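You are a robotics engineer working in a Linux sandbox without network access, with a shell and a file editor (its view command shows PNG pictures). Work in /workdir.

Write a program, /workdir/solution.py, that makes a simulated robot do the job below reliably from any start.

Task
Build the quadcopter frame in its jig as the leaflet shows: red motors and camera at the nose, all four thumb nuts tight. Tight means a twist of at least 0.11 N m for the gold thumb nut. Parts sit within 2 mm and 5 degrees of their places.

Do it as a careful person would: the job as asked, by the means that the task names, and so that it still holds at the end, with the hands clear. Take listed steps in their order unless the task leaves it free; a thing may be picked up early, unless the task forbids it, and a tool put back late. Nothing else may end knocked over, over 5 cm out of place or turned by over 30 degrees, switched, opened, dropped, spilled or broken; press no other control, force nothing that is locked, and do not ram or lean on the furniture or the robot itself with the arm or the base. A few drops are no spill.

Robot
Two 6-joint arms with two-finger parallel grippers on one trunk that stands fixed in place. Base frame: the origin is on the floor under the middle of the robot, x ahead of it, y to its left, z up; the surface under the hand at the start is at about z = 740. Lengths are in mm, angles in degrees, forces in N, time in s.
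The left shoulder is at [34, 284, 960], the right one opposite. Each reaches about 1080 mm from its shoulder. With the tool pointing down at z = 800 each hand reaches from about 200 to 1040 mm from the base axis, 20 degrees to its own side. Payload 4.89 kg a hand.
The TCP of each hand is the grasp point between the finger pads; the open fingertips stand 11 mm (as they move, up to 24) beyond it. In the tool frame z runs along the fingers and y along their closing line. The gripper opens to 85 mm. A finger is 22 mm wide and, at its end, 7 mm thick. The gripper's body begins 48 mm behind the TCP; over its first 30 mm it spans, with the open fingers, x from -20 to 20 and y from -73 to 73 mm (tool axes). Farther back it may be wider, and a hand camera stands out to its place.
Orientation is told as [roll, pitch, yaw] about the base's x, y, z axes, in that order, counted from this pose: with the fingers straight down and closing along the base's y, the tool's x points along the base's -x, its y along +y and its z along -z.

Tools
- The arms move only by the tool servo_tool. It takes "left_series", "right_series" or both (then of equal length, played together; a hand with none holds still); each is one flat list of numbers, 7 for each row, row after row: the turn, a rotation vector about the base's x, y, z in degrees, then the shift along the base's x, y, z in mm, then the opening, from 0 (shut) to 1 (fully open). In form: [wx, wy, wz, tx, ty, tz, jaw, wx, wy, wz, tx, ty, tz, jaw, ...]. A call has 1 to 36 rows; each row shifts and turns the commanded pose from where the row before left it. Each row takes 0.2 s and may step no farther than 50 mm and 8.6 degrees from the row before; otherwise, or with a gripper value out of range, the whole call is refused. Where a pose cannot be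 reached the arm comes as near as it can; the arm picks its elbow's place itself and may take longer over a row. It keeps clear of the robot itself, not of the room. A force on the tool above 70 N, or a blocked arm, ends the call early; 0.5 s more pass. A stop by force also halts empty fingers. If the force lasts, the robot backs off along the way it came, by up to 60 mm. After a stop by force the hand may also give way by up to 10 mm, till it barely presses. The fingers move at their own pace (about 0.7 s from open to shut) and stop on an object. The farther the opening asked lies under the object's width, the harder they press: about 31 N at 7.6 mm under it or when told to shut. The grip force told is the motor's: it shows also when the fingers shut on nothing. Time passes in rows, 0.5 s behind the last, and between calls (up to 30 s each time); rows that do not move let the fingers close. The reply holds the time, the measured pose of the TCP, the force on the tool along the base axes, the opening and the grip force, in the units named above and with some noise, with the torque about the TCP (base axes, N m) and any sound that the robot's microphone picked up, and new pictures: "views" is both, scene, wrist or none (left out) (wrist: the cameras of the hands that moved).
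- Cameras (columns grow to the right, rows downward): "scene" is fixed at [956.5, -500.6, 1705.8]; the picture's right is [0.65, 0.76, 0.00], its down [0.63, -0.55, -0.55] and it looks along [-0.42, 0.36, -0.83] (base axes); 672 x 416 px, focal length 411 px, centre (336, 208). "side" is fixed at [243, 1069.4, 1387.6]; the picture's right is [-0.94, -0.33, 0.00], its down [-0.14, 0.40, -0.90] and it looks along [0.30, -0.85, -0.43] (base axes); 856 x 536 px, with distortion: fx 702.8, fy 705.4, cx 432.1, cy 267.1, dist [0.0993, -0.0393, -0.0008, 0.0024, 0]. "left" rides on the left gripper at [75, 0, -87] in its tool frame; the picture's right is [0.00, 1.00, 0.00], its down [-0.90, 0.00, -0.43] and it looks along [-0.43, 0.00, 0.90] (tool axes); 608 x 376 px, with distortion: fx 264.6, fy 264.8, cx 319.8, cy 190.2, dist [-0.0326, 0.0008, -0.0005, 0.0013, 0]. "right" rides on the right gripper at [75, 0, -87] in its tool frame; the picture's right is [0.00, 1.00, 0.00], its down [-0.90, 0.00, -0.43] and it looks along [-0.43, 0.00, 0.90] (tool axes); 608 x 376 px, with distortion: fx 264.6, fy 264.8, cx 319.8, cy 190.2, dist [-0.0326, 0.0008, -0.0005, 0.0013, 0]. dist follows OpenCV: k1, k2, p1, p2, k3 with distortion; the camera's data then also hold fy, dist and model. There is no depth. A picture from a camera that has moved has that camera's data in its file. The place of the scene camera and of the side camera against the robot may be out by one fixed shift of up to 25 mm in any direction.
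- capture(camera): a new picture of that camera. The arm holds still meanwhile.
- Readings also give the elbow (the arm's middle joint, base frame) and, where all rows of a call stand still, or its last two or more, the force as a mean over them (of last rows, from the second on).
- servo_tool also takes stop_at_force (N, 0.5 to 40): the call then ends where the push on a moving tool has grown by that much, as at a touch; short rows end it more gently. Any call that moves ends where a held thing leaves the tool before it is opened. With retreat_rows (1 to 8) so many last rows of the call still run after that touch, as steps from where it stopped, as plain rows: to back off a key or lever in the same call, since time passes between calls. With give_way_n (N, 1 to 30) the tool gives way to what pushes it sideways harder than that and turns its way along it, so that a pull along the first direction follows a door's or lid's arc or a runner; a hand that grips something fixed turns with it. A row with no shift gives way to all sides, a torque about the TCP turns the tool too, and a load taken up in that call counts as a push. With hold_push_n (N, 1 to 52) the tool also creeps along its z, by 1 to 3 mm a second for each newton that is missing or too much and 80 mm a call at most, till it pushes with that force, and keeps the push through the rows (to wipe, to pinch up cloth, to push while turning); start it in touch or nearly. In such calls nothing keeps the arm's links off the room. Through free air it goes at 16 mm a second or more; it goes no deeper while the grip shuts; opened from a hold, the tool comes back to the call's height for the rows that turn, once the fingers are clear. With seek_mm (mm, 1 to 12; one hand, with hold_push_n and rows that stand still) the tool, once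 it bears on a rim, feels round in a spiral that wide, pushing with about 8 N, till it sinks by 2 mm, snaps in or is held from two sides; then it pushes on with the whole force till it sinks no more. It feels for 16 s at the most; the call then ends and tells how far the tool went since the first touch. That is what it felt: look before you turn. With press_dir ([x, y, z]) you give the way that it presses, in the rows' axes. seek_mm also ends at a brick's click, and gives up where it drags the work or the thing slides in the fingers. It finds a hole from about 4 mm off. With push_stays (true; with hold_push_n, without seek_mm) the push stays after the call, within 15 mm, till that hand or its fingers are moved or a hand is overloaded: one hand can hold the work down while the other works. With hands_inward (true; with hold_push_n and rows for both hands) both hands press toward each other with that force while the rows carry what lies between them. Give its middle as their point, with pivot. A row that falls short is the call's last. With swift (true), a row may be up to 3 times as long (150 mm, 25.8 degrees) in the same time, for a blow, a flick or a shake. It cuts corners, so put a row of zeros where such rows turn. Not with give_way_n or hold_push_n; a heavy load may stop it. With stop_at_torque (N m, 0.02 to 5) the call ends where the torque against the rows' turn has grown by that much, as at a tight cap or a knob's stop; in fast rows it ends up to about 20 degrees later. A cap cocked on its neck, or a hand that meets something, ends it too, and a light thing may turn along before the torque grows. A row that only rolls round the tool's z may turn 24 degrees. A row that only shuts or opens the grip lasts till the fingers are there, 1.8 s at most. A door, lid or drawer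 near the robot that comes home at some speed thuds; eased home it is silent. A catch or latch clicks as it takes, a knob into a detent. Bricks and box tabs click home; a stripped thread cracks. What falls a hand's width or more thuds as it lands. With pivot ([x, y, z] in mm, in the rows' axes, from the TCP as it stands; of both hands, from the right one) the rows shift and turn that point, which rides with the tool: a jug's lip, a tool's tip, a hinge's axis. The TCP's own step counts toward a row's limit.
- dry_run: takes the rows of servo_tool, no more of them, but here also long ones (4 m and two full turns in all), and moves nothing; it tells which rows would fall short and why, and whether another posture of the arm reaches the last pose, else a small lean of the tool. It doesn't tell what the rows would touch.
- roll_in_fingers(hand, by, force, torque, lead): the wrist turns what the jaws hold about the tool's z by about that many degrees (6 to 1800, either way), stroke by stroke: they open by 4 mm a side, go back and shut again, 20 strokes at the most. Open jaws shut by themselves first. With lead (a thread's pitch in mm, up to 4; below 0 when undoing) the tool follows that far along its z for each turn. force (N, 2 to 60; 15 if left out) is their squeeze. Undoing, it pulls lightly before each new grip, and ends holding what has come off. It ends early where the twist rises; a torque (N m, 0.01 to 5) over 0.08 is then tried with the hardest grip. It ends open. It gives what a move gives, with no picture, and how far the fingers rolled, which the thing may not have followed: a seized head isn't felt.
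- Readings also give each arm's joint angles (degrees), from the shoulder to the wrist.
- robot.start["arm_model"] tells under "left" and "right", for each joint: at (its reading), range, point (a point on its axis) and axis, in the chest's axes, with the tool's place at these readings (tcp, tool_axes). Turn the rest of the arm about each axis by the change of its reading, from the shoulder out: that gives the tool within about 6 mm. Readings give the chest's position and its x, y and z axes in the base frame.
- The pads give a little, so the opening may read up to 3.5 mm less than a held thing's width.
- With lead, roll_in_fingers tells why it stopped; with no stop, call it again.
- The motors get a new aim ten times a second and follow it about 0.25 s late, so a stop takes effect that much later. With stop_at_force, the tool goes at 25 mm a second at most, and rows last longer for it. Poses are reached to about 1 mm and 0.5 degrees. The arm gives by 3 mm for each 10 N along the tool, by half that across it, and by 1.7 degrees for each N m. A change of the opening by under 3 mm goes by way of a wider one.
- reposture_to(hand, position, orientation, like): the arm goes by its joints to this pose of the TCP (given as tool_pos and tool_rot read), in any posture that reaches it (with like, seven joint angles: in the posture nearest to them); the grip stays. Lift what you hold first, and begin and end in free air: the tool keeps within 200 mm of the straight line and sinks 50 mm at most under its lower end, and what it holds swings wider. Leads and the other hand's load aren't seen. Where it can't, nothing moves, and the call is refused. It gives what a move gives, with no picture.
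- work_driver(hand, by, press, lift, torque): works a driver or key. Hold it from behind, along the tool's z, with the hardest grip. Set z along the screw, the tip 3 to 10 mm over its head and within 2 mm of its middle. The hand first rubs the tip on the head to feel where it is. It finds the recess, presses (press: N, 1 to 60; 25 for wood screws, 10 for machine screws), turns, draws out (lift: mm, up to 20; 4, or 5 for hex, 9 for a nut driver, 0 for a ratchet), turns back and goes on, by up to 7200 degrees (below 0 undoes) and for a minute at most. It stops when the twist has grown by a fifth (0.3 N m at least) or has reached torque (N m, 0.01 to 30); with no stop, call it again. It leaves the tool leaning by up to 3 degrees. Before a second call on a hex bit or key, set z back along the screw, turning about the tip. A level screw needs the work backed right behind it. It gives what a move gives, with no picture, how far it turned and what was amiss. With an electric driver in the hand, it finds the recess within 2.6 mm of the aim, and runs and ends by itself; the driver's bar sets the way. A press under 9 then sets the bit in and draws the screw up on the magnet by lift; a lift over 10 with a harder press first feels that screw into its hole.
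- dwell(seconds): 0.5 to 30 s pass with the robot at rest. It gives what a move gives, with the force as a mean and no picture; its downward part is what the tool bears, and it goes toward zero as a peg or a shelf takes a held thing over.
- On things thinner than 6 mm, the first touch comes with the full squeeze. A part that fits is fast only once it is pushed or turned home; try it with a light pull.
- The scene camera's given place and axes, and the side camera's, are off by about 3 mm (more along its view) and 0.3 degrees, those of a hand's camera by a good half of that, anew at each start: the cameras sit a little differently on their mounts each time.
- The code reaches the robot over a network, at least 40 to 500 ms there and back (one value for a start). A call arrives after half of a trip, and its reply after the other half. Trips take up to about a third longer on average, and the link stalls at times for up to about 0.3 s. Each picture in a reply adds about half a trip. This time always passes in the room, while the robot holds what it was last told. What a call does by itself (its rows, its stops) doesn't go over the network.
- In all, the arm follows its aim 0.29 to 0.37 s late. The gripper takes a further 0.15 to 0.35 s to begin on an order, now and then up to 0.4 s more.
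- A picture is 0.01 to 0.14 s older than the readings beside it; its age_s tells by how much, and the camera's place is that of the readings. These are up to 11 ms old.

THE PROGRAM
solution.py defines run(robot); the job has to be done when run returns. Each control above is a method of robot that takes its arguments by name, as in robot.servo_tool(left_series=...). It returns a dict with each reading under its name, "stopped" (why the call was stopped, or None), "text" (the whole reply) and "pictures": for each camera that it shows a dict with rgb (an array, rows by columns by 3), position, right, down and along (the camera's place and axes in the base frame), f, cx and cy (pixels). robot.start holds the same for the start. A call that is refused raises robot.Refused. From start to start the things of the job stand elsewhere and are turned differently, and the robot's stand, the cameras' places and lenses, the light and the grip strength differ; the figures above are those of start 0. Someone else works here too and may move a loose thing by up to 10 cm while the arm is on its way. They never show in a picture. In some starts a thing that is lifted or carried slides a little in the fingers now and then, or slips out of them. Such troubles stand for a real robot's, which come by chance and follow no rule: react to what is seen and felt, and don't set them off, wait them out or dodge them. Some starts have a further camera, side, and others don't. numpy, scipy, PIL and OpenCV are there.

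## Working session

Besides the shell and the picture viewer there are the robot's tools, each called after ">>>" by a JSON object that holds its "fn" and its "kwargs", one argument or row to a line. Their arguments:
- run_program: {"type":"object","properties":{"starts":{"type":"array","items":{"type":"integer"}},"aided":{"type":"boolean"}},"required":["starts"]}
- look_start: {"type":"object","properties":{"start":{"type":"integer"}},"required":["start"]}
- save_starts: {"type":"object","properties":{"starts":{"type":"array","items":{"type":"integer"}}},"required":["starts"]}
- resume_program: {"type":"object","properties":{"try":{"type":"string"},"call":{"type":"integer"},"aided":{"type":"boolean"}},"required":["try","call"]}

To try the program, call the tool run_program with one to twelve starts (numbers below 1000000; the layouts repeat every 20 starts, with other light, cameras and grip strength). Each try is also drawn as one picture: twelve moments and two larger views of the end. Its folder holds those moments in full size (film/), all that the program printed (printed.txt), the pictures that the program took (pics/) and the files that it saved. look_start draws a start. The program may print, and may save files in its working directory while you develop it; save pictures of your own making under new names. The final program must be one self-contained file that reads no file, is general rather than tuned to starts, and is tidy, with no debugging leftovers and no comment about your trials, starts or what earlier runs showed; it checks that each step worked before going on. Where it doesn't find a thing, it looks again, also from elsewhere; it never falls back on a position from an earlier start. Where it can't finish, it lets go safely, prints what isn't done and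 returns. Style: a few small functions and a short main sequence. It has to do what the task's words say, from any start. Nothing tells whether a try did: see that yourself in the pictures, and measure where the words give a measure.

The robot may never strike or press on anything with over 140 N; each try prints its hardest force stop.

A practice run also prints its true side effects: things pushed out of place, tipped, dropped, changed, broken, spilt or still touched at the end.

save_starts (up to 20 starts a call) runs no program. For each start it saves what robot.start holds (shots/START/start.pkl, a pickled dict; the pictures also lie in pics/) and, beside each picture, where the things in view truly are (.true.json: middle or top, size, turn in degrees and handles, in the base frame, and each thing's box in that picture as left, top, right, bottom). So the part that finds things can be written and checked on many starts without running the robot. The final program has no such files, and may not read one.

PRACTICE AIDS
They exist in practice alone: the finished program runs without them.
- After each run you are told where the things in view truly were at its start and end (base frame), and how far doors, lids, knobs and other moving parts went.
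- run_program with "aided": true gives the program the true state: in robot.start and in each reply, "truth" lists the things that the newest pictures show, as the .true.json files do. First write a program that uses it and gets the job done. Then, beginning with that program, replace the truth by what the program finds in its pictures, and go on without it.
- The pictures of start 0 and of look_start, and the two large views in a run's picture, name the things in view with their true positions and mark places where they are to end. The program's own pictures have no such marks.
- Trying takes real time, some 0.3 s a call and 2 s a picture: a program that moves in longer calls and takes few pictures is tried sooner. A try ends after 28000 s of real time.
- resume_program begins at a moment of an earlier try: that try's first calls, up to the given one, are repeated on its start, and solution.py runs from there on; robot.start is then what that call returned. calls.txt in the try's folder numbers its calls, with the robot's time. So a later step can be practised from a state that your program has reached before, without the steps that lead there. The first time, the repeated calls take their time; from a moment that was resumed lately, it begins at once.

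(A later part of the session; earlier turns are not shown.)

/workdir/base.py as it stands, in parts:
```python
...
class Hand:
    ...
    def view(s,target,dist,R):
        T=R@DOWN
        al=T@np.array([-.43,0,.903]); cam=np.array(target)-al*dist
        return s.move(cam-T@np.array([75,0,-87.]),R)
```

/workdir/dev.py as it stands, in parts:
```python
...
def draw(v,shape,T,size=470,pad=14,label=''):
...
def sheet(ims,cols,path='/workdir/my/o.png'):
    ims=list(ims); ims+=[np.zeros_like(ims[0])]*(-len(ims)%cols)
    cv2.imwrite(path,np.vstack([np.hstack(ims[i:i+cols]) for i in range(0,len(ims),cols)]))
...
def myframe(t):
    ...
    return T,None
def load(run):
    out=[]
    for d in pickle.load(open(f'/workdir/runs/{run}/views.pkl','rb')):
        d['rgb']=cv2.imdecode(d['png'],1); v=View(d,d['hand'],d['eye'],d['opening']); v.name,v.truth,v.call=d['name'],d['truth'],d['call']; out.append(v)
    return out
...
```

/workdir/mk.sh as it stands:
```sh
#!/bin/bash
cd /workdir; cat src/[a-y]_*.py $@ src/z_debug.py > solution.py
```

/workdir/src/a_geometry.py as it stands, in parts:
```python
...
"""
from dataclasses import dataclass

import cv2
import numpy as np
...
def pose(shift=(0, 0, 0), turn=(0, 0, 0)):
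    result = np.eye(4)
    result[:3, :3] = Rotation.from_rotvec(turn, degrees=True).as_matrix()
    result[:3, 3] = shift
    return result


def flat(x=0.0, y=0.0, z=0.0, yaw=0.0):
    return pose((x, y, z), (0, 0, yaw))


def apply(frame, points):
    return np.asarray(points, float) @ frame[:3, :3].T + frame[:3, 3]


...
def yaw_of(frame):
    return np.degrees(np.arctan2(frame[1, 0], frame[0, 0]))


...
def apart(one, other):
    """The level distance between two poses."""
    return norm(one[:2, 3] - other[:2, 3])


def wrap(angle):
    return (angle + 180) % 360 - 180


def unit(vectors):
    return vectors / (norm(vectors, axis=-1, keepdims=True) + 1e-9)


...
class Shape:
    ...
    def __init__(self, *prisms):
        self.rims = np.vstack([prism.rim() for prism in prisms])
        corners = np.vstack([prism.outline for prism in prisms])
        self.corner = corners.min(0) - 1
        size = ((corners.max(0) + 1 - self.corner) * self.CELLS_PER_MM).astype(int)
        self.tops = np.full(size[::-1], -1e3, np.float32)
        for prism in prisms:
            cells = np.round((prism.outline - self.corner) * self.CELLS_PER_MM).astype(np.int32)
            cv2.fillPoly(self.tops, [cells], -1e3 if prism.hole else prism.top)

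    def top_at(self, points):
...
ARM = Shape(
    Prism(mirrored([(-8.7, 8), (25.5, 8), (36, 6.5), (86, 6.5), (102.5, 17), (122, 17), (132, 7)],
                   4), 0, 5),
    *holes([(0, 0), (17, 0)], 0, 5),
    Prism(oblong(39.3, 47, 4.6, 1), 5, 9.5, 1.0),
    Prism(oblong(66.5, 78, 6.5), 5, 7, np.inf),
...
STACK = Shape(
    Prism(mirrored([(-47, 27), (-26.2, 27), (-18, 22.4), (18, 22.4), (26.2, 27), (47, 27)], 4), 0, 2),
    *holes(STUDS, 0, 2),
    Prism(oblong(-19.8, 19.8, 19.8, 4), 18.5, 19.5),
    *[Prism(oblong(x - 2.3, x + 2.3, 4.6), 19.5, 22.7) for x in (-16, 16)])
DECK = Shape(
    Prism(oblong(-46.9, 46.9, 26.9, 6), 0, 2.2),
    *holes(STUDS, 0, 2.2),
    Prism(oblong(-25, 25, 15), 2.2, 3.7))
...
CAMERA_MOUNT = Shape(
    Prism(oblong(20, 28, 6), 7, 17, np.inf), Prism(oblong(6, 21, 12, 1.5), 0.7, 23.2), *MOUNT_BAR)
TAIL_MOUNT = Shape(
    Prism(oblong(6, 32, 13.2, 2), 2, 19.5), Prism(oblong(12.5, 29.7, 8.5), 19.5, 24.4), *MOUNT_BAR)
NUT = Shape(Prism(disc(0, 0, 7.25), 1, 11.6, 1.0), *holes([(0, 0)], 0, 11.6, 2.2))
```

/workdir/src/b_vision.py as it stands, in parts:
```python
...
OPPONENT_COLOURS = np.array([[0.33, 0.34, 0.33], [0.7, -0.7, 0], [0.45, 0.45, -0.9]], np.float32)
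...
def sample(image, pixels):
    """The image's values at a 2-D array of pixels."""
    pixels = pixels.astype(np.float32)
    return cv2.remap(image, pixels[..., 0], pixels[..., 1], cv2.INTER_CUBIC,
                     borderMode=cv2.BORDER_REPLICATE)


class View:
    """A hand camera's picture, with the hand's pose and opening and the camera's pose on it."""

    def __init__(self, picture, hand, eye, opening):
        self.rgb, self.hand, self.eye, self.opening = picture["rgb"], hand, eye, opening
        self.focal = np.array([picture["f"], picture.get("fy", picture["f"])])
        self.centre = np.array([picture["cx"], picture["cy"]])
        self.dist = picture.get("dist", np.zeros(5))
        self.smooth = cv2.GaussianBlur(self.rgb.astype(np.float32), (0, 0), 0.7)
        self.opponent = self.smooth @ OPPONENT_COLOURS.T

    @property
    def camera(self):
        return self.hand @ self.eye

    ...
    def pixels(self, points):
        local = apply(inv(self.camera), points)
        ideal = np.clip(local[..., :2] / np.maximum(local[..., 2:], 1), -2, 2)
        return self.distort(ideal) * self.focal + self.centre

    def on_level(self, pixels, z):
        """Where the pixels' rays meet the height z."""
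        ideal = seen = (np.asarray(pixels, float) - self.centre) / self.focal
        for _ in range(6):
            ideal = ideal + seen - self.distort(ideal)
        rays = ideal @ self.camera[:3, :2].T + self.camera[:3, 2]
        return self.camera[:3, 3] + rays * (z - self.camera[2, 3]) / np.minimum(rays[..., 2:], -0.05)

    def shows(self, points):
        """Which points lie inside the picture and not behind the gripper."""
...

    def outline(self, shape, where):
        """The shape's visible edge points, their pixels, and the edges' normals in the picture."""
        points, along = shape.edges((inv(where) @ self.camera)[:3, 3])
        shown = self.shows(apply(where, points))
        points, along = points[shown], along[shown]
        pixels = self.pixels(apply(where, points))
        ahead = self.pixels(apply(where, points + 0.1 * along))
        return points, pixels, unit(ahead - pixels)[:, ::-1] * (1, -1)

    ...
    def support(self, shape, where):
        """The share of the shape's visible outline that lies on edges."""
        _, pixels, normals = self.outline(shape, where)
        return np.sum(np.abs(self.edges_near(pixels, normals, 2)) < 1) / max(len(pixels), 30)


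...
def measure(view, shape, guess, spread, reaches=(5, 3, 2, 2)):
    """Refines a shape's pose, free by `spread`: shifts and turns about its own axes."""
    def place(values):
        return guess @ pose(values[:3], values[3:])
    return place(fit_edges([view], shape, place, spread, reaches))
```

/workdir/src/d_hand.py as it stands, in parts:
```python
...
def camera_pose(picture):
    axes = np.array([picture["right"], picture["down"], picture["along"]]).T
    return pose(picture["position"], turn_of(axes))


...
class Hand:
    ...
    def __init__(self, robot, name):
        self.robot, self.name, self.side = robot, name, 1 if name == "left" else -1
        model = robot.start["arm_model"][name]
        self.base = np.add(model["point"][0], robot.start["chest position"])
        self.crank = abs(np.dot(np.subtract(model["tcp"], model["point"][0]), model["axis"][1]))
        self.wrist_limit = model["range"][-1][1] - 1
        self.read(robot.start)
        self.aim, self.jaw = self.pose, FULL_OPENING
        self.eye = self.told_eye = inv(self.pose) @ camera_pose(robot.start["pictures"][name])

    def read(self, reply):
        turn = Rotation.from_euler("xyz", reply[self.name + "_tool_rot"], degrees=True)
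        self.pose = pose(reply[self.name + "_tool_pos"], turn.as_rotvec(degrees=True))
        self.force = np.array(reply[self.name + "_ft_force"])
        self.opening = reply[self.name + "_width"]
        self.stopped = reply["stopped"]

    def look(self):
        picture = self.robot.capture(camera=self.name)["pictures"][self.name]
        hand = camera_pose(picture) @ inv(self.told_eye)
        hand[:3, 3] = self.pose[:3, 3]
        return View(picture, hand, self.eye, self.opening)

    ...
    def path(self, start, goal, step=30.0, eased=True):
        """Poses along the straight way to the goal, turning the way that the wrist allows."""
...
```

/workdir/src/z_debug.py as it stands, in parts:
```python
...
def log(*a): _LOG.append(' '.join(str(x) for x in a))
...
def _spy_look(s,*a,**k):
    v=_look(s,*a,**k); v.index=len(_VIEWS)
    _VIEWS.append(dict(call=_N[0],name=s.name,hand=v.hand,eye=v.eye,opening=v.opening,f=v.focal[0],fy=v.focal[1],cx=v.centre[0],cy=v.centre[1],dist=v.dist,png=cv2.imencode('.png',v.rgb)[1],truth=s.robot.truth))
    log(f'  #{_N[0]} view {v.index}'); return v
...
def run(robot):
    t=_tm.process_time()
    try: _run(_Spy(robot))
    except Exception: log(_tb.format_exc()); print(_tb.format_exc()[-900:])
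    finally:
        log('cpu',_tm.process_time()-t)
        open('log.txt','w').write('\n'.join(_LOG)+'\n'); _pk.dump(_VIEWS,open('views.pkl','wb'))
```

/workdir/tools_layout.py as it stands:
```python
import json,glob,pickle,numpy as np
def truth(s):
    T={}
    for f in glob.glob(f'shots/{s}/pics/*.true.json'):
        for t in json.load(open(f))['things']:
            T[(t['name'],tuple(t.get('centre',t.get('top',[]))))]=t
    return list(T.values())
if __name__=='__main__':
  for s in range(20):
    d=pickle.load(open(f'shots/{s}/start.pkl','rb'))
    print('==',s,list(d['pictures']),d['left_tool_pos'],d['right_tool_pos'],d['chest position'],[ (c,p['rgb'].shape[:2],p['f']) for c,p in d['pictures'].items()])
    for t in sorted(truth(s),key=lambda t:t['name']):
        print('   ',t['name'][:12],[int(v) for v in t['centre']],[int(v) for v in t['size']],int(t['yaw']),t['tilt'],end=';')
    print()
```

```bash
cd /workdir && cat >> dev.py <<'EOF'
def survey_set():
    from tools_layout import truth
    for r in sorted(glob.glob('/workdir/runs/00[78]_start*'),key=lambda r:int(r.split('start')[1])):
        s=int(r.split('start')[1]); V=load(os.path.basename(r)); tr=truth(s)
        if not any('leaf' in t['name'] for t in tr): tr+=[t for v in V for t in v.truth if 'leaf' in t['name']][:1]
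        yield s,V,tr
def start_views(s):
    d=pickle.load(open(f'/workdir/shots/{s}/start.pkl','rb')); out=[]
    for n in ('left','right'):
        p=d['pictures'][n]; H=pose(d[n+'_tool_pos'],d[n+'_tool_rot']); v=View(p,H,inv(H)@camera_pose(p),85); v.name=n; out.append(v)
    return out
EOF
cat > col.py <<'EOF'
from dev import *
from tools_layout import truth
def chroma(v):
    l=np.log(v.smooth+6); c=np.dstack([l[...,0]-l[...,1],l[...,1]-l[...,2],l[...,1]])
    m=(c[...,0]+c[...,1]<-.2)&(v.smooth[...,1]>70)
    return c-np.median(c[m],0),np.median(c[m],0),m.mean()
ring=lambda x,r,z:[(x+r*np.cos(a),r*np.sin(a),z) for a in np.arange(12)*.52]
PT={'red m':ring(113,15,25),'blue m':ring(113,15,25),'flight':ring(0,11,19.5),'green':ring(0,5,25),'orange':ring(0,5,25),'gold':ring(0,5,11.6),'top d':ring(0,10,3.7),'bottom':ring(0,110,10)}
COL={'red m':(0,0,255),'blue m':(255,0,0),'flight':(0,100,0),'green':(0,255,0),'orange':(0,140,255),'gold':(0,220,220),'top d':(90,90,90),'bottom':(30,80,130),'plug':(255,0,255),'leaf':(200,200,0),'mat':(0,0,0)}
D={k:[] for k in COL}; M=[]
data=[(V,tr) for s,V,tr in survey_set()]
def items():
    for V,tr in data:
        for v in V: yield v,tr
    for s in range(20,40):
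        for v in start_views(s): yield v,truth(s)
for v,tr in items():
    c,m,f=chroma(v); M.append([*m,f])
    for t in tr:
        T,S=myframe(t)
        L=[(k,p) for k,p in PT.items() if t['name'].startswith(k)]
        if S is ARM: L+=[('plug',ring(43,1,9.5)),('mat',[(58,25,0)]),('mat',[(58,-25,0)])]
        if 'leaf' in t['name']: L.append(('leaf',[(x,-90,8) for x in (-50,0,50)]))
        for k,p in L:
            P=apply(T,p)
            if v.shows(P).all(): D[k].append(np.median(sample(c,v.pixels(P)[None])[0],0))
print('mat',np.percentile(M,[0,2,50,98,100],axis=0).T)
im=np.full((900,1700,3),255,np.uint8)
for g in np.arange(-2,2.1,.25):
    cv2.line(im,(int(400+g*280),0),(int(400+g*280),900),(220,)*3 if g else (0,0,0)); cv2.line(im,(0,int(650-g*280)),(1700,int(650-g*280)),(220,)*3 if g else (0,0,0))
for k,d in D.items():
    d=np.array(d); print(k,len(d),*[np.percentile(d[:,i],[1,10,50,90,99]) for i in range(3)])
    for a,b,l in d: cv2.circle(im,(int(400+a*280),int(650-b*280)),2,COL[k],-1); cv2.circle(im,(int(1450+l*250),int(650-b*280)),2,COL[k],-1)
cv2.imwrite('my/o.png',im)
EOF
sed -i 's/^data=.*/data=((V,tr) for s,V,tr in survey_set())/' col.py; python col.py
```

```text
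mat [[-0.34 -0.32 -0.22 -0.16 -0.15]
 [-0.22 -0.21 -0.12 -0.06 -0.05]
 [ 4.73  4.77  5.11  5.38  5.47]
 [ 0.14  0.2   0.33  0.6   0.69]]
red m 217 [0.49 0.83 1.06 1.21 1.31] [-0.    0.01  0.06  0.12  0.17] [-1.56 -1.32 -0.95 -0.57 -0.28]
blue m 208 [-0.43 -0.35 -0.22 -0.12 -0.04] [-0.49 -0.43 -0.32 -0.17 -0.  ] [-0.93 -0.76 -0.46 -0.15  0.11]
flight 68 [-0.6  -0.51 -0.38  0.01  0.12] [0.22 0.3  0.5  0.56 0.62] [-0.5  -0.44 -0.36 -0.06  0.16]
green 81 [-0.61 -0.58 -0.52 -0.41 -0.37] [0.53 0.56 0.62 0.66 0.7 ] [-0.23 -0.11 -0.04  0.08  0.12]
orange 90 [0.6  0.7  0.79 0.82 0.84] [0.61 0.68 0.78 0.83 0.87] [-0.38 -0.26 -0.2  -0.1  -0.04]
gold 414 [0.14 0.22 0.34 0.41 0.45] [0.13 0.31 0.7  0.95 1.07] [-0.58 -0.47 -0.19  0.16  0.41]
top d 90 [0.15 0.17 0.18 0.2  0.2 ] [0.06 0.07 0.08 0.09 0.1 ] [-0.2  -0.14 -0.07  0.01  0.1 ]
bottom 85 [0.33 0.36 0.39 0.41 0.42] [0.37 0.4  0.41 0.44 0.45] [-0.05 -0.02  0.06  0.13  0.17]
plug 520 [0.06 0.19 0.27 0.31 0.32] [0.09 0.36 0.56 0.67 0.73] [-0.59 -0.04  0.19  0.3   0.38]
leaf 88 [0.15 0.17 0.2  0.22 0.24] [0.08 0.1  0.12 0.14 0.15] [-0.05  0.01  0.16  0.36  0.48]
mat 1103 [-0.06 -0.02  0.    0.03  0.38] [-0.04 -0.01  0.    0.02  0.29] [-0.73 -0.11  0.01  0.09  0.23]
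```

View /workdir/my/o.png

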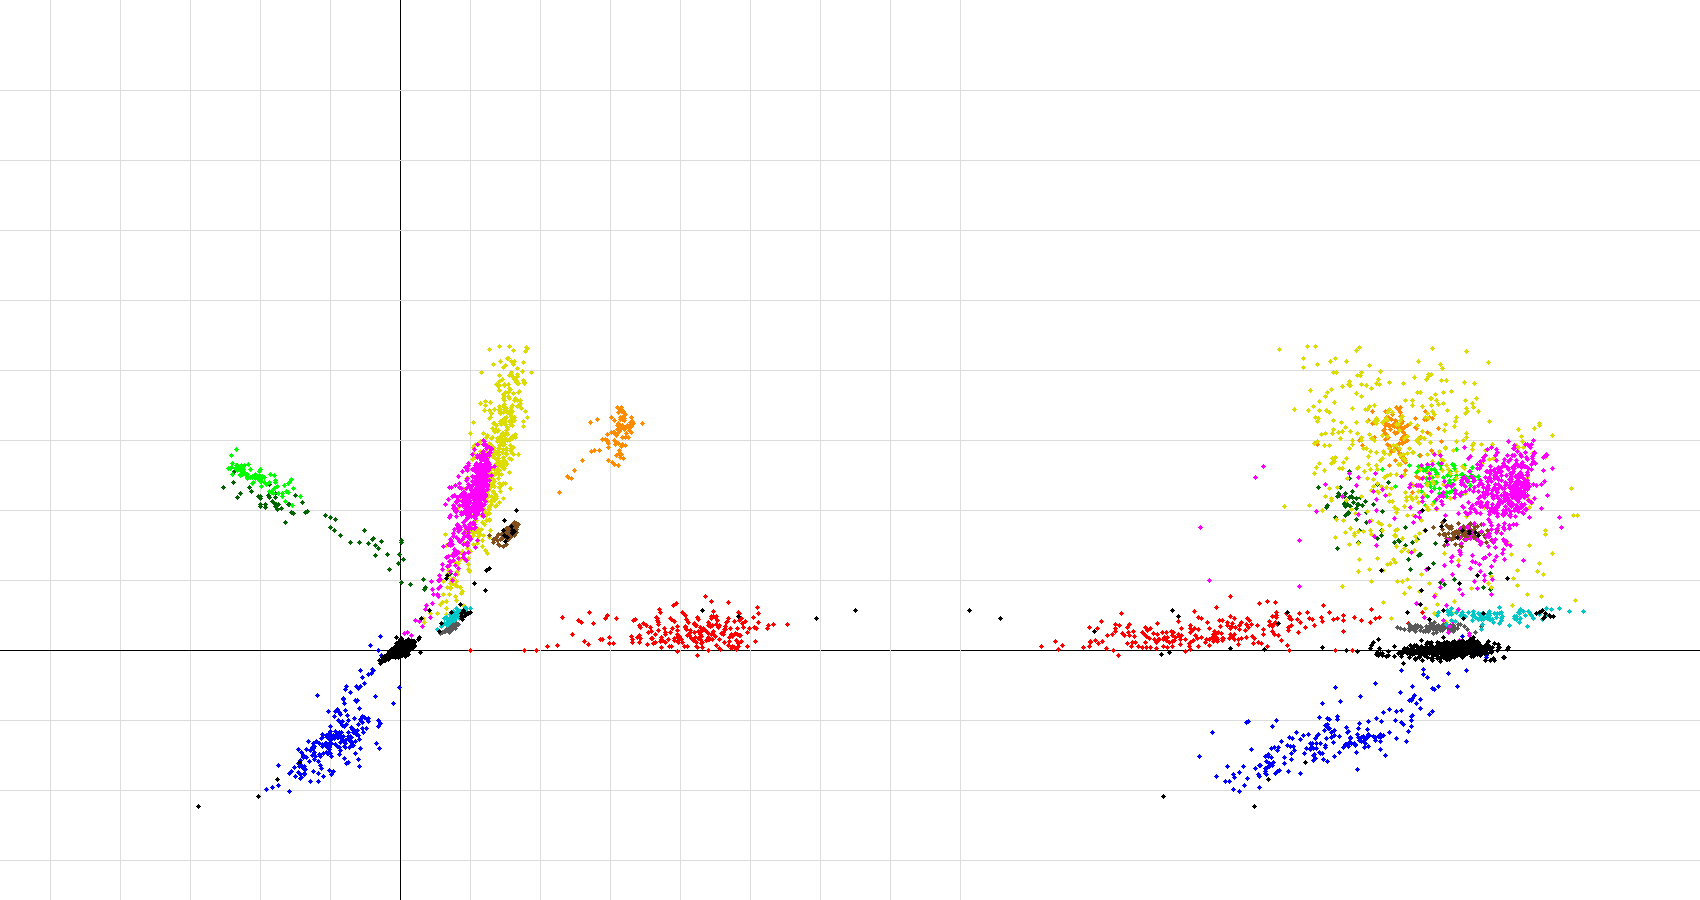

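```bash
cd /workdir && grep -A3 '^noise' runs/005_start0/log.txt | cut -c1-170; grep -n -B9 -A3 -m1 '^placed' runs/005_start0/log.txt | cut -c1-330; python - <<'EOF'
from dev import *
import itertools
for s,V,tr in itertools.islice(survey_set(),2):
  o=[]
  for v in V:
    if v.name=='left':
        l=np.log(v.smooth+6); c=np.dstack([l[...,0]-l[...,1],l[...,1]-l[...,2]]); m=(c.sum(2)<-.2)&(v.smooth[...,1]>70); o.append(np.median(c[m],0))
  print(np.array(o).T)
ims=[]
for s in range(40):
    d=pickle.load(open(f'shots/{s}/start.pkl','rb'))
    if 'side' not in d['pictures']: continue
    p=d['pictures']['side']; v=View(p,camera_pose(p),np.eye(4),85)
    for n in ('left','right'):
        H=pose(d[n+'_tool_pos']); dist=norm(H[:3,3]-v.camera[:3,3]); q=v.pixels(apply(H,[(0,0,120)]))[0]
        if 100<q[0]<756 and 90<q[1]<450: ims.append((dist,v,H,q,s))
ims.sort(key=lambda a:a[0]); out=[]
for dist,v,H,q,s in ims[:4]:
    k=dist/v.focal[0]*1.4; M=np.array([[k,0,225-k*q[0]],[0,k,280-k*q[1]]]); im=cv2.warpAffine((255*(v.rgb[:,:,::-1]/255)**.6).astype(np.uint8),M,(450,560),flags=cv2.INTER_CUBIC)
    P=[(45*np.cos(a),45*np.sin(a),z) for z in (110,160,210) for a in np.arange(24)*.262]+[(x,y,z) for x in (-100,-50) for y in (-25,25) for z in (75,125)]
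    for i,u in enumerate(v.pixels(apply(H,P))@M[:,:2].T+M[:,2]): cv2.circle(im,tuple(u.astype(int)),1 if i<72 else 3,(0,255,0) if i<72 else (0,0,255),-1)
    out.append(im); print(s,dist,v.camera[:3,3]-H[:3,3])
sheet(out,4)
print(d['arm_model']['left'])
EOF
```

```text
noise 1 0.6 {} rms [0.36 0.89 0.93] mean [-0.07  0.63 -0.84] diff [0.33 0.35 0.32] 
 [[-0.4  0.2  0.   0.1  0.1  0.1 -0.6 -0.4 -0.3 -0.2 -0.8  0.5  0.4  0.4 -0.1 -0.1]
 [ 1.4  1.8  1.6  1.7  0.2  0.2  0.6  0.4  0.5  0.6  0.1 -0.2 -0.1 -0.1  0.7  0.6]
 [-0.3 -0.6 -0.8 -1.2 -1.8 -1.2 -0.9 -0.7 -0.3 -0.6 -0.3 -0.7 -1.4 -0.8 -1.2 -0.6]]
noise 1 5 {} rms [0.64 0.7  0.35] mean [0.19 0.62 0.1 ] diff [0.4  0.36 0.31] 
 [[-0.2 -0.5 -1.  -0.1 -0.2 -0.3  0.2  0.6  0.8  0.6  1.5  0.5  0.6  0.5  0.6 -0.5]
 [ 0.4  0.7 -0.1  0.7  0.7  0.9  0.2  0.8  0.7  0.9  0.   0.8  0.9  0.9  0.8  0.7]
 [ 0.4  0.3  0.3  0.3 -0.9 -0.2 -0.3  0.3  0.3  0.4  0.   0.3  0.   0.2 -0.1  0.3]]
noise 3 1 {} rms [0.59 0.69 0.69] mean [-0.19  0.44 -0.49] diff [0.49 0.49 0.37] 
 [[ 0.3 -0.5 -0.6 -0.4 -0.2 -0.1 -0.3 -0.7 -0.1 -1.7 -0.2  0.   0.4 -0.1  0.2  1. ]
 [ 0.2  0.8  1.1  1.   0.6  0.2  0.4 -0.2  1.   0.7  1.  -0.3 -0.8  0.4  0.   0.9]
 [-0.5 -0.6 -0.8 -0.5  0.2  0.7 -0.4  0.1 -0.4 -0.3 -0.6 -1.  -1.5 -0.6 -0.9 -0.7]]
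noise 8 1 {} rms [0.4  0.77 0.72] mean [ 0.03  0.59 -0.44] diff [0.36 0.48 0.62] 
 [[ 0.2  0.1 -0.2 -0.3 -0.3  0.6  0.3 -0.4 -0.3  0.   0.3 -0.1 -0.5  0.1 -0.1  1.1]
 [ 0.2  0.3  0.5  0.7  1.1  0.1  0.7  0.1  0.5  1.6 -0.1  0.1  0.3  1.1  1.   1.3]
 [-0.9 -0.7 -1.2  0.  -1.5 -0.8 -0.3 -0.7  0.7 -0.5  0.7 -0.4 -0.3  0.  -0.7 -0.4]]
noise 8 1 {'stop_at_force': 6} rms [0.42 0.61 0.45] mean [-0.12  0.43 -0.14] diff [0.42 0.42 0.45] 
 [[-0.3  0.3 -0.2  0.   0.1  0.4 -0.2 -0.1 -0.7  0.3 -1.1 -0.7  0.1 -0.1  0.2  0. ]
 [ 1.6  0.7  0.4  0.7 -0.3  0.6 -0.1  0.   0.7  0.3  0.2  0.8  0.1  0.4  0.1  0.6]
 [-1.1  0.2  0.2 -0.1 -0.5 -0.2  0.3 -0.3  0.3 -0.3  0.7 -0.2 -0.5 -0.3  0.2 -0.6]]
noise 2 4 {'stop_at_force': 6} rms [0.46 0.84 0.38] mean [ 0.3   0.69 -0.01] diff [0.36 0.34 0.41] 
 [[ 0.6  0.4  0.6  0.3  0.8 -0.5  0.3 -0.3  0.2  0.5  0.5  0.5  0.3  0.6  0.2 -0.2]
 [ 0.1  0.7  0.4  0.7  1.4  1.3  0.5  0.  -0.2  0.4  0.5  0.7  0.9  1.6  0.9  1.1]
 [ 0.1  0.6 -0.7 -0.2  0.2 -0.3  0.1  0.   0.1 -0.5 -0.2  0.2 -0.5  0.2  0.   0.8]]
noise 3 30 {} rms [1.21 1.31 1.57] mean [-0.49 -0.07  0.  ] diff [1.08 1.01 1.6 ] 
 [[ 0.2  2.4 -0.5  0.5 -0.7 -1.7 -1.4  0.3  0.  -2.6 -0.3 -0.7 -1.1 -1.  -1.5  0.2]
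 [-2.1 -2.1 -1.1  0.6 -0.8  0.7  2.2  2.1 -1.1  0.   0.5 -0.2  1.2  0.4  0.4 -1.9]
 [-1.5  2.9  0.6  1.5  0.9 -1.9  1.   2.  -0.6  0.2  1.6 -2.6 -1.2  0.3 -1.3 -1.9]]
58-  #133 215.2 l servo n9 d[ 0.   0.  -8.5] j0 {'stop_at_force': 6} -> [502.1, -125.1, 824.5] [-0.2, 0.2, -129.8] F [0.1, -0.5, -0.4] M [0.01, 0.01, -0.01] w 12.9 31.2  
59-err [-0.42 -0.03 37.39 -0.1   0.2   0.01]
60-  #134 view 8
61-  #135 220.5 l servo n21 d[  0.    0.  -40.5] j0 {'stop_at_force': 8} -> [502.4, -126.1, 787.2] [-0.1, -0.1, -129.9] F [-1.1, 1.4, 5.3] M [0.05, 0.03, -0.04] w 12.9 30.7  
62-err [-0.12 -1.03  0.09 -0.   -0.1  -0.09]
63-  #136 view 9
64-  #137 222.5 l servo n1 d[0. 0. 0.] j23  -> [502.4, -126.1, 787.2] [-0.1, -0.1, -129.8] F [-0.2, 0.3, 0.4] M [-0.01, -0.03, 0.01] w 23.0 0.0  
65-  #138 224.4 l servo n5 d[ 0.    0.   75.89] j23  -> [502.8, -123.9, 859.0] [-0.1, -0.1, -129.8] F [-0.1, -0.1, 0.4] M [0.01, 0.0, -0.02] w 23.0 0.0  
66-  #139 view 10
67:placed [ 1.84  0.07 -1.87  0.2  -0.53 -0.08] 0.8050541516245487
68-  #140 230.4 l servo n25 d[ -0.01 342.3  -59.62] j26  -> [501.8, 216.1, 800.5] [0.1, -0.1, -3.1] F [-1.2, 0.1, -0.8] M [0.01, -0.01, -0.01] w 26.1 0.1  
69-  #141 view 11
70-part [445.19 220.11 740.    -0.     0.    -3.03] 0.9224137931034483
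[[-0.15 -0.15 -0.15 -0.17 -0.18 -0.18 -0.2  -0.17 -0.17]
 [-0.09 -0.09 -0.08 -0.09 -0.11 -0.11 -0.12 -0.1  -0.09]]
[[-0.2  -0.2  -0.19 -0.22 -0.23 -0.22 -0.24 -0.22 -0.21]
 [-0.09 -0.09 -0.08 -0.1  -0.1  -0.11 -0.11 -0.1  -0.09]]
34 604.3693076257264 [-398.1  392.8  229.1]
37 958.5138757472425 [-62.3 935.  201.6]
0 969.7782736275341 [-282.7  875.   308.1]
31 1163.5842685426785 [-673.1 -851.5  419.3]
{'at': [7.81, -0.05, 0.0, 105.64, 105.6, 90.0, 7.8], 'range': [[-170.0, 170.0], [-95.0, 112.0], [0.0, 0.0], [2.0, 164.0], [-66.0, 273.0], [-170.0, 170.0], [-175.0, 175.0]], 'point': [[60.0, 420.0, 0.0], [41.2, 283.3, 0.0], [41.2, 283.3, 0.0], [58.7, 413.1, 425.0], [432.8, 361.8, 319.6], [415.5, 236.0, 319.6], [514.6, 222.4, 219.6]], 'axis': [[0.0, 0.0, -1.0], [0.1359, 0.9907, 0.0], [0.0, 0.0, 0.0], [0.1359, 0.9907, 0.0], [-0.1359, -0.9907, 0.0], [0.9907, -0.1359, 0.0], [0.0, 0.0, 1.0]], 'slides': [False, False, False, False, False, False, False], 'tcp': [514.6, 222.4, 77.6], 'tool_axes': [[-1.0, 0.0002, 0.0], [0.0002, 1.0, 0.0], [0.0, 0.0, -1.0]]}
```

View /workdir/my/o.png

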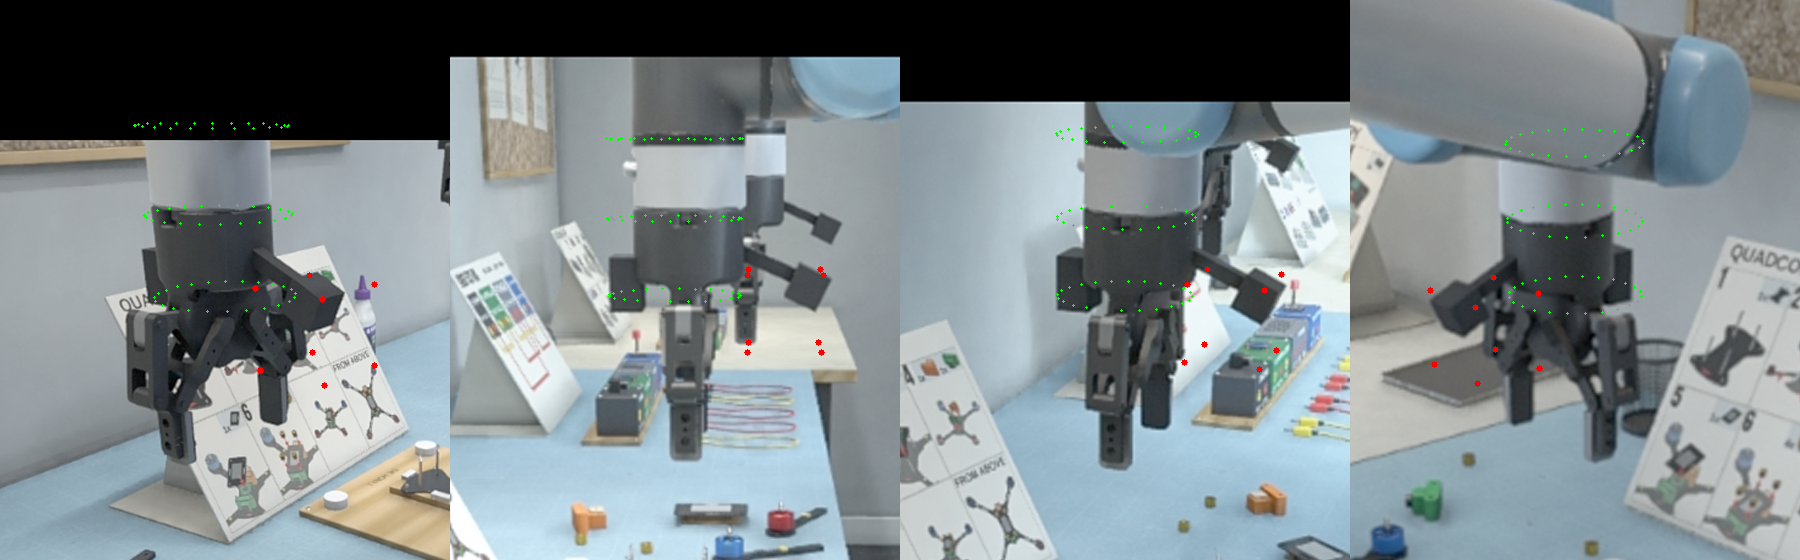

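```bash
cd /workdir && python - <<'EOF'
s=open('src/b_vision.py').read()
s=s.replace('''class View:
    """A hand camera's picture, with the hand's pose and opening and the camera's pose on it."""

    def __init__(self, picture, hand, eye, opening):
''','''def tints_of(rgb):
    """Colours as complex numbers that don't change with brightness; the angle is the hue."""
    red, green, blue = np.moveaxis(np.log(cv2.GaussianBlur(rgb + 6.0, (0, 0), 0.7)), -1, 0)
    return red - green + 1j * (green - blue)


def colour_cast(rgb):
    """The tint that grey has in this picture, judged by the blue mat."""
    tints = tints_of(rgb)[rgb[..., 1] > 90]
    warmth = tints.real + tints.imag
    mat = tints[warmth < np.percentile(warmth, 15) + 0.1]
    return complex(np.median(mat.real), np.median(mat.imag)) - MAT_TINT


class View:
    """A hand camera's picture, with the hand's pose and opening and the camera's pose on it."""

    def __init__(self, picture, hand, eye, opening, cast):
''')
s=s.replace('''        self.smooth = cv2.GaussianBlur(self.rgb.astype(np.float32), (0, 0), 0.7)
        self.opponent = self.smooth @ OPPONENT_COLOURS.T
''','''        self.opponent = cv2.GaussianBlur(self.rgb @ OPPONENT_COLOURS.T, (0, 0), 0.7)
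        self.tints = tints_of(self.rgb) - cast
''')
s=s.replace('''np.float32)


def tip_depth''','''np.float32)
MAT_TINT = -0.18 - 0.1j


def tip_depth''',1)
open('src/b_vision.py','w').write(s)
s=open('src/d_hand.py').read()
s=s.replace("return View(picture, hand, self.eye, self.opening)","return View(picture, hand, self.eye, self.opening, self.cast)")
s=s.replace('''camera_pose(robot.start["pictures"][name])
''','''camera_pose(robot.start["pictures"][name])
        self.cast = colour_cast(robot.start["pictures"][name]["rgb"])
''')
open('src/d_hand.py','w').write(s)
s=open('src/z_debug.py').read()
s=s.replace("name=s.name,hand","name=s.name,cast=s.cast,hand"); open('src/z_debug.py','w').write(s)
s=open('dev.py').read()
s=s.replace("v=View(d,d['hand'],d['eye'],d['opening'])","v=View(d,d['hand'],d['eye'],d['opening'],d['cast'] if 'cast' in d else colour_cast(pickle.load(open(f'/workdir/shots/{run.split(\"start\")[1]}/start.pkl','rb'))['pictures'][d['name']]['rgb']))")
s=s.replace("camera_pose(p),85)","camera_pose(p),85,colour_cast(p['rgb']))")
s=s.replace("def load(run):\n    out=[]\n    for d in pickle.load(open(f'/workdir/runs/{run}/views.pkl','rb')):","def load(run,idx=None):\n    out=[]; A=pickle.load(open(f'/workdir/runs/{run}/views.pkl','rb'))\n    for d in (A if idx is None else [A[i] for i in idx]):")
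open('dev.py','w').write(s)
EOF
cat > src/c_search.py <<'EOF'


# ---------------------------------------------------------------- searching in pictures

@dataclass
class Colour:
    """A range of hues and of their strength."""
    hues: tuple
    least: float
    most: float = np.inf

    def mask(self, view):
        low, high = self.hues
        hue, strength = np.angle(view.tints, deg=True), np.abs(view.tints)
        inside = ((hue - low) % 360 <= high - low) & (self.least <= strength) & (strength < self.most)
        return (inside & (view.opponent[..., 0] > 25)).astype(np.float32)


RED, ORANGE, GOLD = Colour((-25, 20), 0.25), Colour((30, 62), 0.55), Colour((64, 105), 0.2)
GREEN, BLUE = Colour((110, 170), 0.15), Colour((212, 255), 0.3)
WOOD, GREY = Colour((42, 70), 0.22, 0.65), Colour((0, 360), 0, 0.1)


@dataclass(eq=False)
class Kind:
    """A sort of part. Its mark is a round patch of colour; `turns` leave its shape the same."""
    name: str
    shape: Shape
    colour: Colour
    mark: tuple
    mark_radius: float
    width: float
    grips: list
    turns: tuple = (0,)


def grips(width, tips, yaws, x=0.0):
    """Poses of the hand in a part's frame, with the fingertips at the height `tips`."""
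    return [flat(x, 0, tips + tip_depth(width), yaw) for yaw in yaws]


ANY_TURN = tuple(range(0, 360, 15))
RED_ARM = Kind("red motor arm", ARM, RED, (113, 0, 18), 18, 13, grips(13, 1, [0], 58))
BLUE_ARM = Kind("blue motor arm", ARM, BLUE, (113, 0, 18), 18, 13, grips(13, 1, [0], 58))
FLIGHT_STACK = Kind("flight stack", STACK, GREEN, (0, 0, 19), 21, 40, grips(40, 5, [0, 180]), (0, 180))
CAMERA = Kind("camera mount", CAMERA_MOUNT, GREEN, (4, 0, 14), 22, 54, grips(54, 11, [0, 180]))
TAIL = Kind("tail mount", TAIL_MOUNT, ORANGE, (6, 0, 14), 24, 54, grips(54, 11, [0, 180]))
TOP_DECK = Kind("top deck", DECK, GREY, (0, 0, 3), 32, 54, grips(54, -6, [0, 180]), (0, 180))
THUMB_NUT = Kind("thumb nut", NUT, GOLD, (0, 0, 7), 8, 15, grips(15, 3.5, ANY_TURN), ANY_TURN)
KINDS = [RED_ARM, BLUE_ARM, FLIGHT_STACK, CAMERA, TAIL, TOP_DECK, THUMB_NUT]


def plan_of(view, colour, z, cell=2.0):
    """A level grid of points under the camera, and for each whether it has the colour."""
    steps = np.arange(-1.4, 1.4, cell / (view.camera[2, 3] - z)) * (view.camera[2, 3] - z)
    grid = np.dstack([*np.meshgrid(view.camera[0, 3] + steps, view.camera[1, 3] + steps),
                      np.full((len(steps),) * 2, z)])
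    return grid, sample(colour.mask(view) * view.open, view.pixels(grid))


def patches(view, colour, radius, z):
    """The middles of patches of about that radius at the height z, the clearest first."""
    cell = radius / 4
    grid, coloured = plan_of(view, colour, z, cell)
    answer = cv2.GaussianBlur(coloured, (0, 0), 2.4) - cv2.GaussianBlur(coloured, (0, 0), 5.5)
    peaks = (answer > 0.2) & (answer == cv2.dilate(answer, np.ones((11, 11))))
    return grid[peaks][np.argsort(-answer[peaks])]


def edge_field(view):
    """Each pixel's edge as a complex number: up to 1 long, at twice the angle of its normal."""
    slope = (cv2.Sobel(view.opponent, -1, 1, 0) + 1j * cv2.Sobel(view.opponent, -1, 0, 1)) / 8
    field = (slope ** 2).sum(-1)
    return field / (np.abs(field) + 30) * view.open


def best_turn(view, shape, mark, spot, yaws, play):
    """The level pose that suits the edges best with the point `mark` within `play` of `spot`."""
    place, normal, _, top = np.split(shape.rims[::len(shape.rims) // 150 + 1], [2, 4, 5], axis=1)
    points, along = np.c_[place, top] - mark, np.c_[-normal[:, 1], normal[:, 0], 0 * top]
    reach = play * view.focal[0] / norm(spot - view.camera[:3, 3])
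    shifts = np.mgrid[-reach:reach:11j, -reach:reach:11j].reshape(2, -1).T
    field, scores = edge_field(view), []
    for yaw in yaws:
        pixels = view.pixels(apply(flat(*spot, yaw), points))
        ahead = unit(view.pixels(apply(flat(*spot, yaw), points + along)) - pixels) @ (1, -1j)
        cells = np.clip(np.round(pixels + shifts[:, None]), 0, np.subtract(field.shape[::-1], 1))
        scores.append(-(field[tuple(cells.astype(int).T[::-1])].T @ ahead ** 2).real)
    turn, shift = np.unravel_index(np.argmax(scores), np.shape(scores))
    spot = view.on_level(view.pixels(spot) + shifts[shift], spot[2])
    return flat(*spot, yaws[turn]) @ pose(np.negative(mark))


def settle_on(view, kind, guess):
    """The pose of a part that lies level near the guess, and how well the edges bear it out."""
    where = measure(view, kind.shape, guess, (5, 5, 0.3, 0.1, 0.1, 0.01 if kind is THUMB_NUT else 5))
    return where, view.support(kind.shape, where)


def sightings(view, kind, z):
    """Poses where a part of this kind may lie at the height z, each with its support."""
    length = norm(kind.shape.rims[:, :2] - kind.mark[:2], axis=1).max()
    yaws = np.arange(0, 360 / len(kind.turns), 200 / length)
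    for spot in patches(view, kind.colour, kind.mark_radius, z + kind.mark[2]):
        yield settle_on(view, kind, best_turn(view, kind.shape, kind.mark, spot, yaws, 0.4 * kind.mark_radius))
EOF
python - <<'EOF'
s=open('/workdir/src/b_vision.py').read()
s=s.replace('''    def outline(self''','''    @cached_property
    def open(self):
        """1 for the pixels that look past the gripper, else 0."""
        rows, columns = self.rgb.shape[:2]
        coarse = np.mgrid[1.5:columns:4, 1.5:rows:4].T
        past = self.shows(self.on_level(coarse, self.camera[2, 3] - 300))
        return cv2.resize(past.astype(np.float32), (columns, rows), interpolation=cv2.INTER_NEAREST)

    def outline(self''',1)
open('/workdir/src/b_vision.py','w').write(s)
s=open('/workdir/src/a_geometry.py').read()
s=s.replace("import dataclass\n","import dataclass\nfrom functools import cached_property\n"); open('/workdir/src/a_geometry.py','w').write(s)
EOF
cat > t2.py <<'EOF'
from dev import *
import time,sys
res=[]; bad=[]
for s,V,tr in survey_set():
    if s%2!=int(sys.argv[1]): continue
    J=[myframe(t)[0] for t in tr if 'bottom' in t['name']][0]; Lf=[myframe(t)[0] for t in tr if 'leaf' in t['name']][0]@flat(yaw=90)
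    for i in (2,3,10,11):
        v=V[i]; t0=time.time()
        hull=v.pixels(apply(Lf,[(-96,-210,0),(-96,210,0),(38,210,265),(38,-210,265)])).astype(np.float32)
        for k in KINDS:
            T=[myframe(t)[0] for t in tr if k.name in t['name']]; got=set()
            for w,sup in sightings(v,k,754 if k is TOP_DECK else 740):
                m=apply(w,k.mark)
                if cv2.pointPolygonTest(hull,tuple(v.pixels(m)),False)>0 or m[0]>J[0,3]+420 or abs(m[1]-J[1,3])>600: continue
                e=[(apart(w,t),min(abs(wrap(yaw_of(w)-yaw_of(t)+a)) for a in k.turns)) for t in T]; j=int(np.argmin([a for a,b in e]))
                ok=e[j][0]<9 and e[j][1]<9; frac=v.shows(apply(w,k.shape.rims[:,[0,1,5]])).mean()
                if ok: got.add(j)
                res.append((s,i,k.name,'ok' if ok else 'false',round(sup,2),round(frac,2),j if ok else -1,w))
            for j,t in enumerate(T):
                if j not in got and v.shows(apply(t,k.shape.rims[:,[0,1,5]])).mean()>.95: res.append((s,i,k.name,'miss',round(settle_on(v,k,t)[1],2),1,j,t))
print('time/view',time.time()-t0)
pickle.dump(res,open(f'my/det{sys.argv[1]}.pkl','wb'))
EOF
cat > t2b.py <<'EOF'
from dev import *
res=pickle.load(open('my/det0.pkl','rb'))+pickle.load(open('my/det1.pkl','rb'))
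for k in KINDS:
    R=[r for r in res if r[2]==k.name]; best={}
    for r in R:
        if r[3]=='ok': best[r[0],r[6]]=max(best.get((r[0],r[6]),0),r[4])
    print(k.name,'found',len(best),'worst best',sorted(map(float,best.values()))[:6],'\n   ok',np.percentile([r[4] for r in R if r[3]=='ok'],[0,10,50]),'false',sorted([(float(r[4]),float(r[5]),r[0],r[1]) for r in R if r[3]=='false'])[::-1][:8],sum(r[3]=='false' for r in R),'\n   miss',[(r[0],r[1],float(r[4])) for r in R if r[3]=='miss'])
EOF
python t2.py 0 & python t2.py 1; wait; python t2b.py
```

```text
time/view 2.167970657348633
time/view 1.088850498199463
red motor arm found 32 worst best [0.84, 0.84, 0.86, 0.88, 0.89, 0.9] 
   ok [0.84 0.87 0.93] false [(0.58, 1.0, 10, 10), (0.57, 1.0, 12, 10), (0.56, 1.0, 9, 2), (0.53, 0.23, 3, 3), (0.49, 0.97, 10, 2), (0.45, 1.0, 13, 2), (0.45, 1.0, 9, 10), (0.45, 1.0, 1, 10)] 36 
   miss [(5, 2, 0.95)]
blue motor arm found 31 worst best [0.8, 0.84, 0.86, 0.87, 0.9, 0.91] 
   ok [0.8  0.87 0.93] false [(0.77, 0.26, 4, 2), (0.71, 0.21, 19, 11), (0.62, 0.38, 19, 3), (0.54, 0.3, 8, 11), (0.26, 0.96, 5, 2), (0.19, 0.91, 12, 3), (0.19, 0.9, 12, 11)] 7 
   miss [(9, 3, 0.91), (11, 2, 0.93)]
flight stack found 14 worst best [0.88, 0.91, 0.94, 0.95, 0.95, 0.97] 
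   ok [0.85 0.91 0.95] false [(0.53, 0.62, 1, 3), (0.38, 1.0, 2, 2), (0.38, 0.93, 10, 10), (0.37, 1.0, 6, 2), (0.34, 1.0, 10, 2), (0.34, 1.0, 6, 10), (0.33, 1.0, 6, 3), (0.3, 1.0, 19, 2)] 30 
   miss [(8, 2, 0.84), (12, 2, 0.9)]
camera mount found 15 worst best [0.86, 0.9, 0.91, 0.92, 0.93, 0.94] 
   ok [0.83 0.9  0.95] false [(0.77, 1.0, 6, 2), (0.76, 1.0, 13, 3), (0.76, 1.0, 5, 3), (0.73, 1.0, 7, 3), (0.71, 1.0, 7, 2), (0.63, 1.0, 3, 2), (0.63, 1.0, 0, 2), (0.63, 0.53, 9, 2)] 29 
   miss [(6, 2, 0.89), (5, 3, 0.9), (7, 2, 0.9)]
tail mount found 16 worst best [0.92, 0.94, 0.96, 0.96, 0.96, 0.97] 
   ok [0.84 0.88 0.96] false [(0.56, 1.0, 10, 2), (0.52, 1.0, 10, 10), (0.48, 0.76, 12, 3), (0.37, 0.71, 11, 3), (0.35, 0.48, 9, 10)] 5 
   miss []
top deck found 16 worst best [0.87, 0.91, 0.93, 0.95, 0.95, 0.95] 
   ok [0.87 0.91 0.96] false [(0.43, 0.73, 0, 11), (0.42, 1.0, 4, 2), (0.42, 0.89, 13, 11), (0.42, 0.79, 4, 11), (0.42, 0.78, 1, 11), (0.41, 0.98, 17, 2), (0.41, 0.74, 6, 11), (0.41, 0.72, 12, 11)] 350 
   miss []
thumb nut found 64 worst best [0.4, 0.62, 0.73, 0.81, 0.81, 0.83] 
   ok [0.1  0.67 0.96] false [(0.96, 1.0, 8, 10), (0.81, 1.0, 10, 11), (0.8, 1.0, 13, 2), (0.79, 1.0, 7, 2), (0.75, 1.0, 2, 10), (0.73, 1.0, 12, 10), (0.73, 1.0, 4, 2), (0.72, 0.74, 6, 2)] 197 
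   miss [(0, 3, 1.0), (2, 2, 0.96), (4, 2, 0.87), (4, 3, 0.69), (6, 3, 0.75), (8, 10, 0.96), (12, 2, 0.86), (1, 3, 1.0), (5, 2, 0.84), (5, 3, 0.78), (9, 3, 0.98), (11, 11, 1.0), (13, 2, 0.92), (13, 2, 0.92)]
```

```bash
cd /workdir && cat > t2c.py <<'EOF'
from dev import *
res=pickle.load(open('my/det0.pkl','rb'))+pickle.load(open('my/det1.pkl','rb'))
K={k.name:k for k in KINDS}; ims=[]
for r in res:
    if r[3]=='miss' or (r[3]=='false' and r[4]>.7 and r[5]>.7) or (r[3]=='ok' and r[4]<.65):
        v=load(f"00{7 if r[0]<4 else 8}_start{r[0]}",[r[1]])[0]; k=K[r[2]]
        ims.append(draw(v,k.shape,r[7],180,8,f'{r[0]}:{r[1]} {r[2][:4]} {r[3]} {r[4]}'))
        v.rgb=np.dstack([(k.colour.mask(v)*200).astype(np.uint8)]*3); ims.append(draw(v,k.shape,r[7],180,8))
sheet(ims[:80],10)
EOF
python t2c.py
```

```text
(no output)
```

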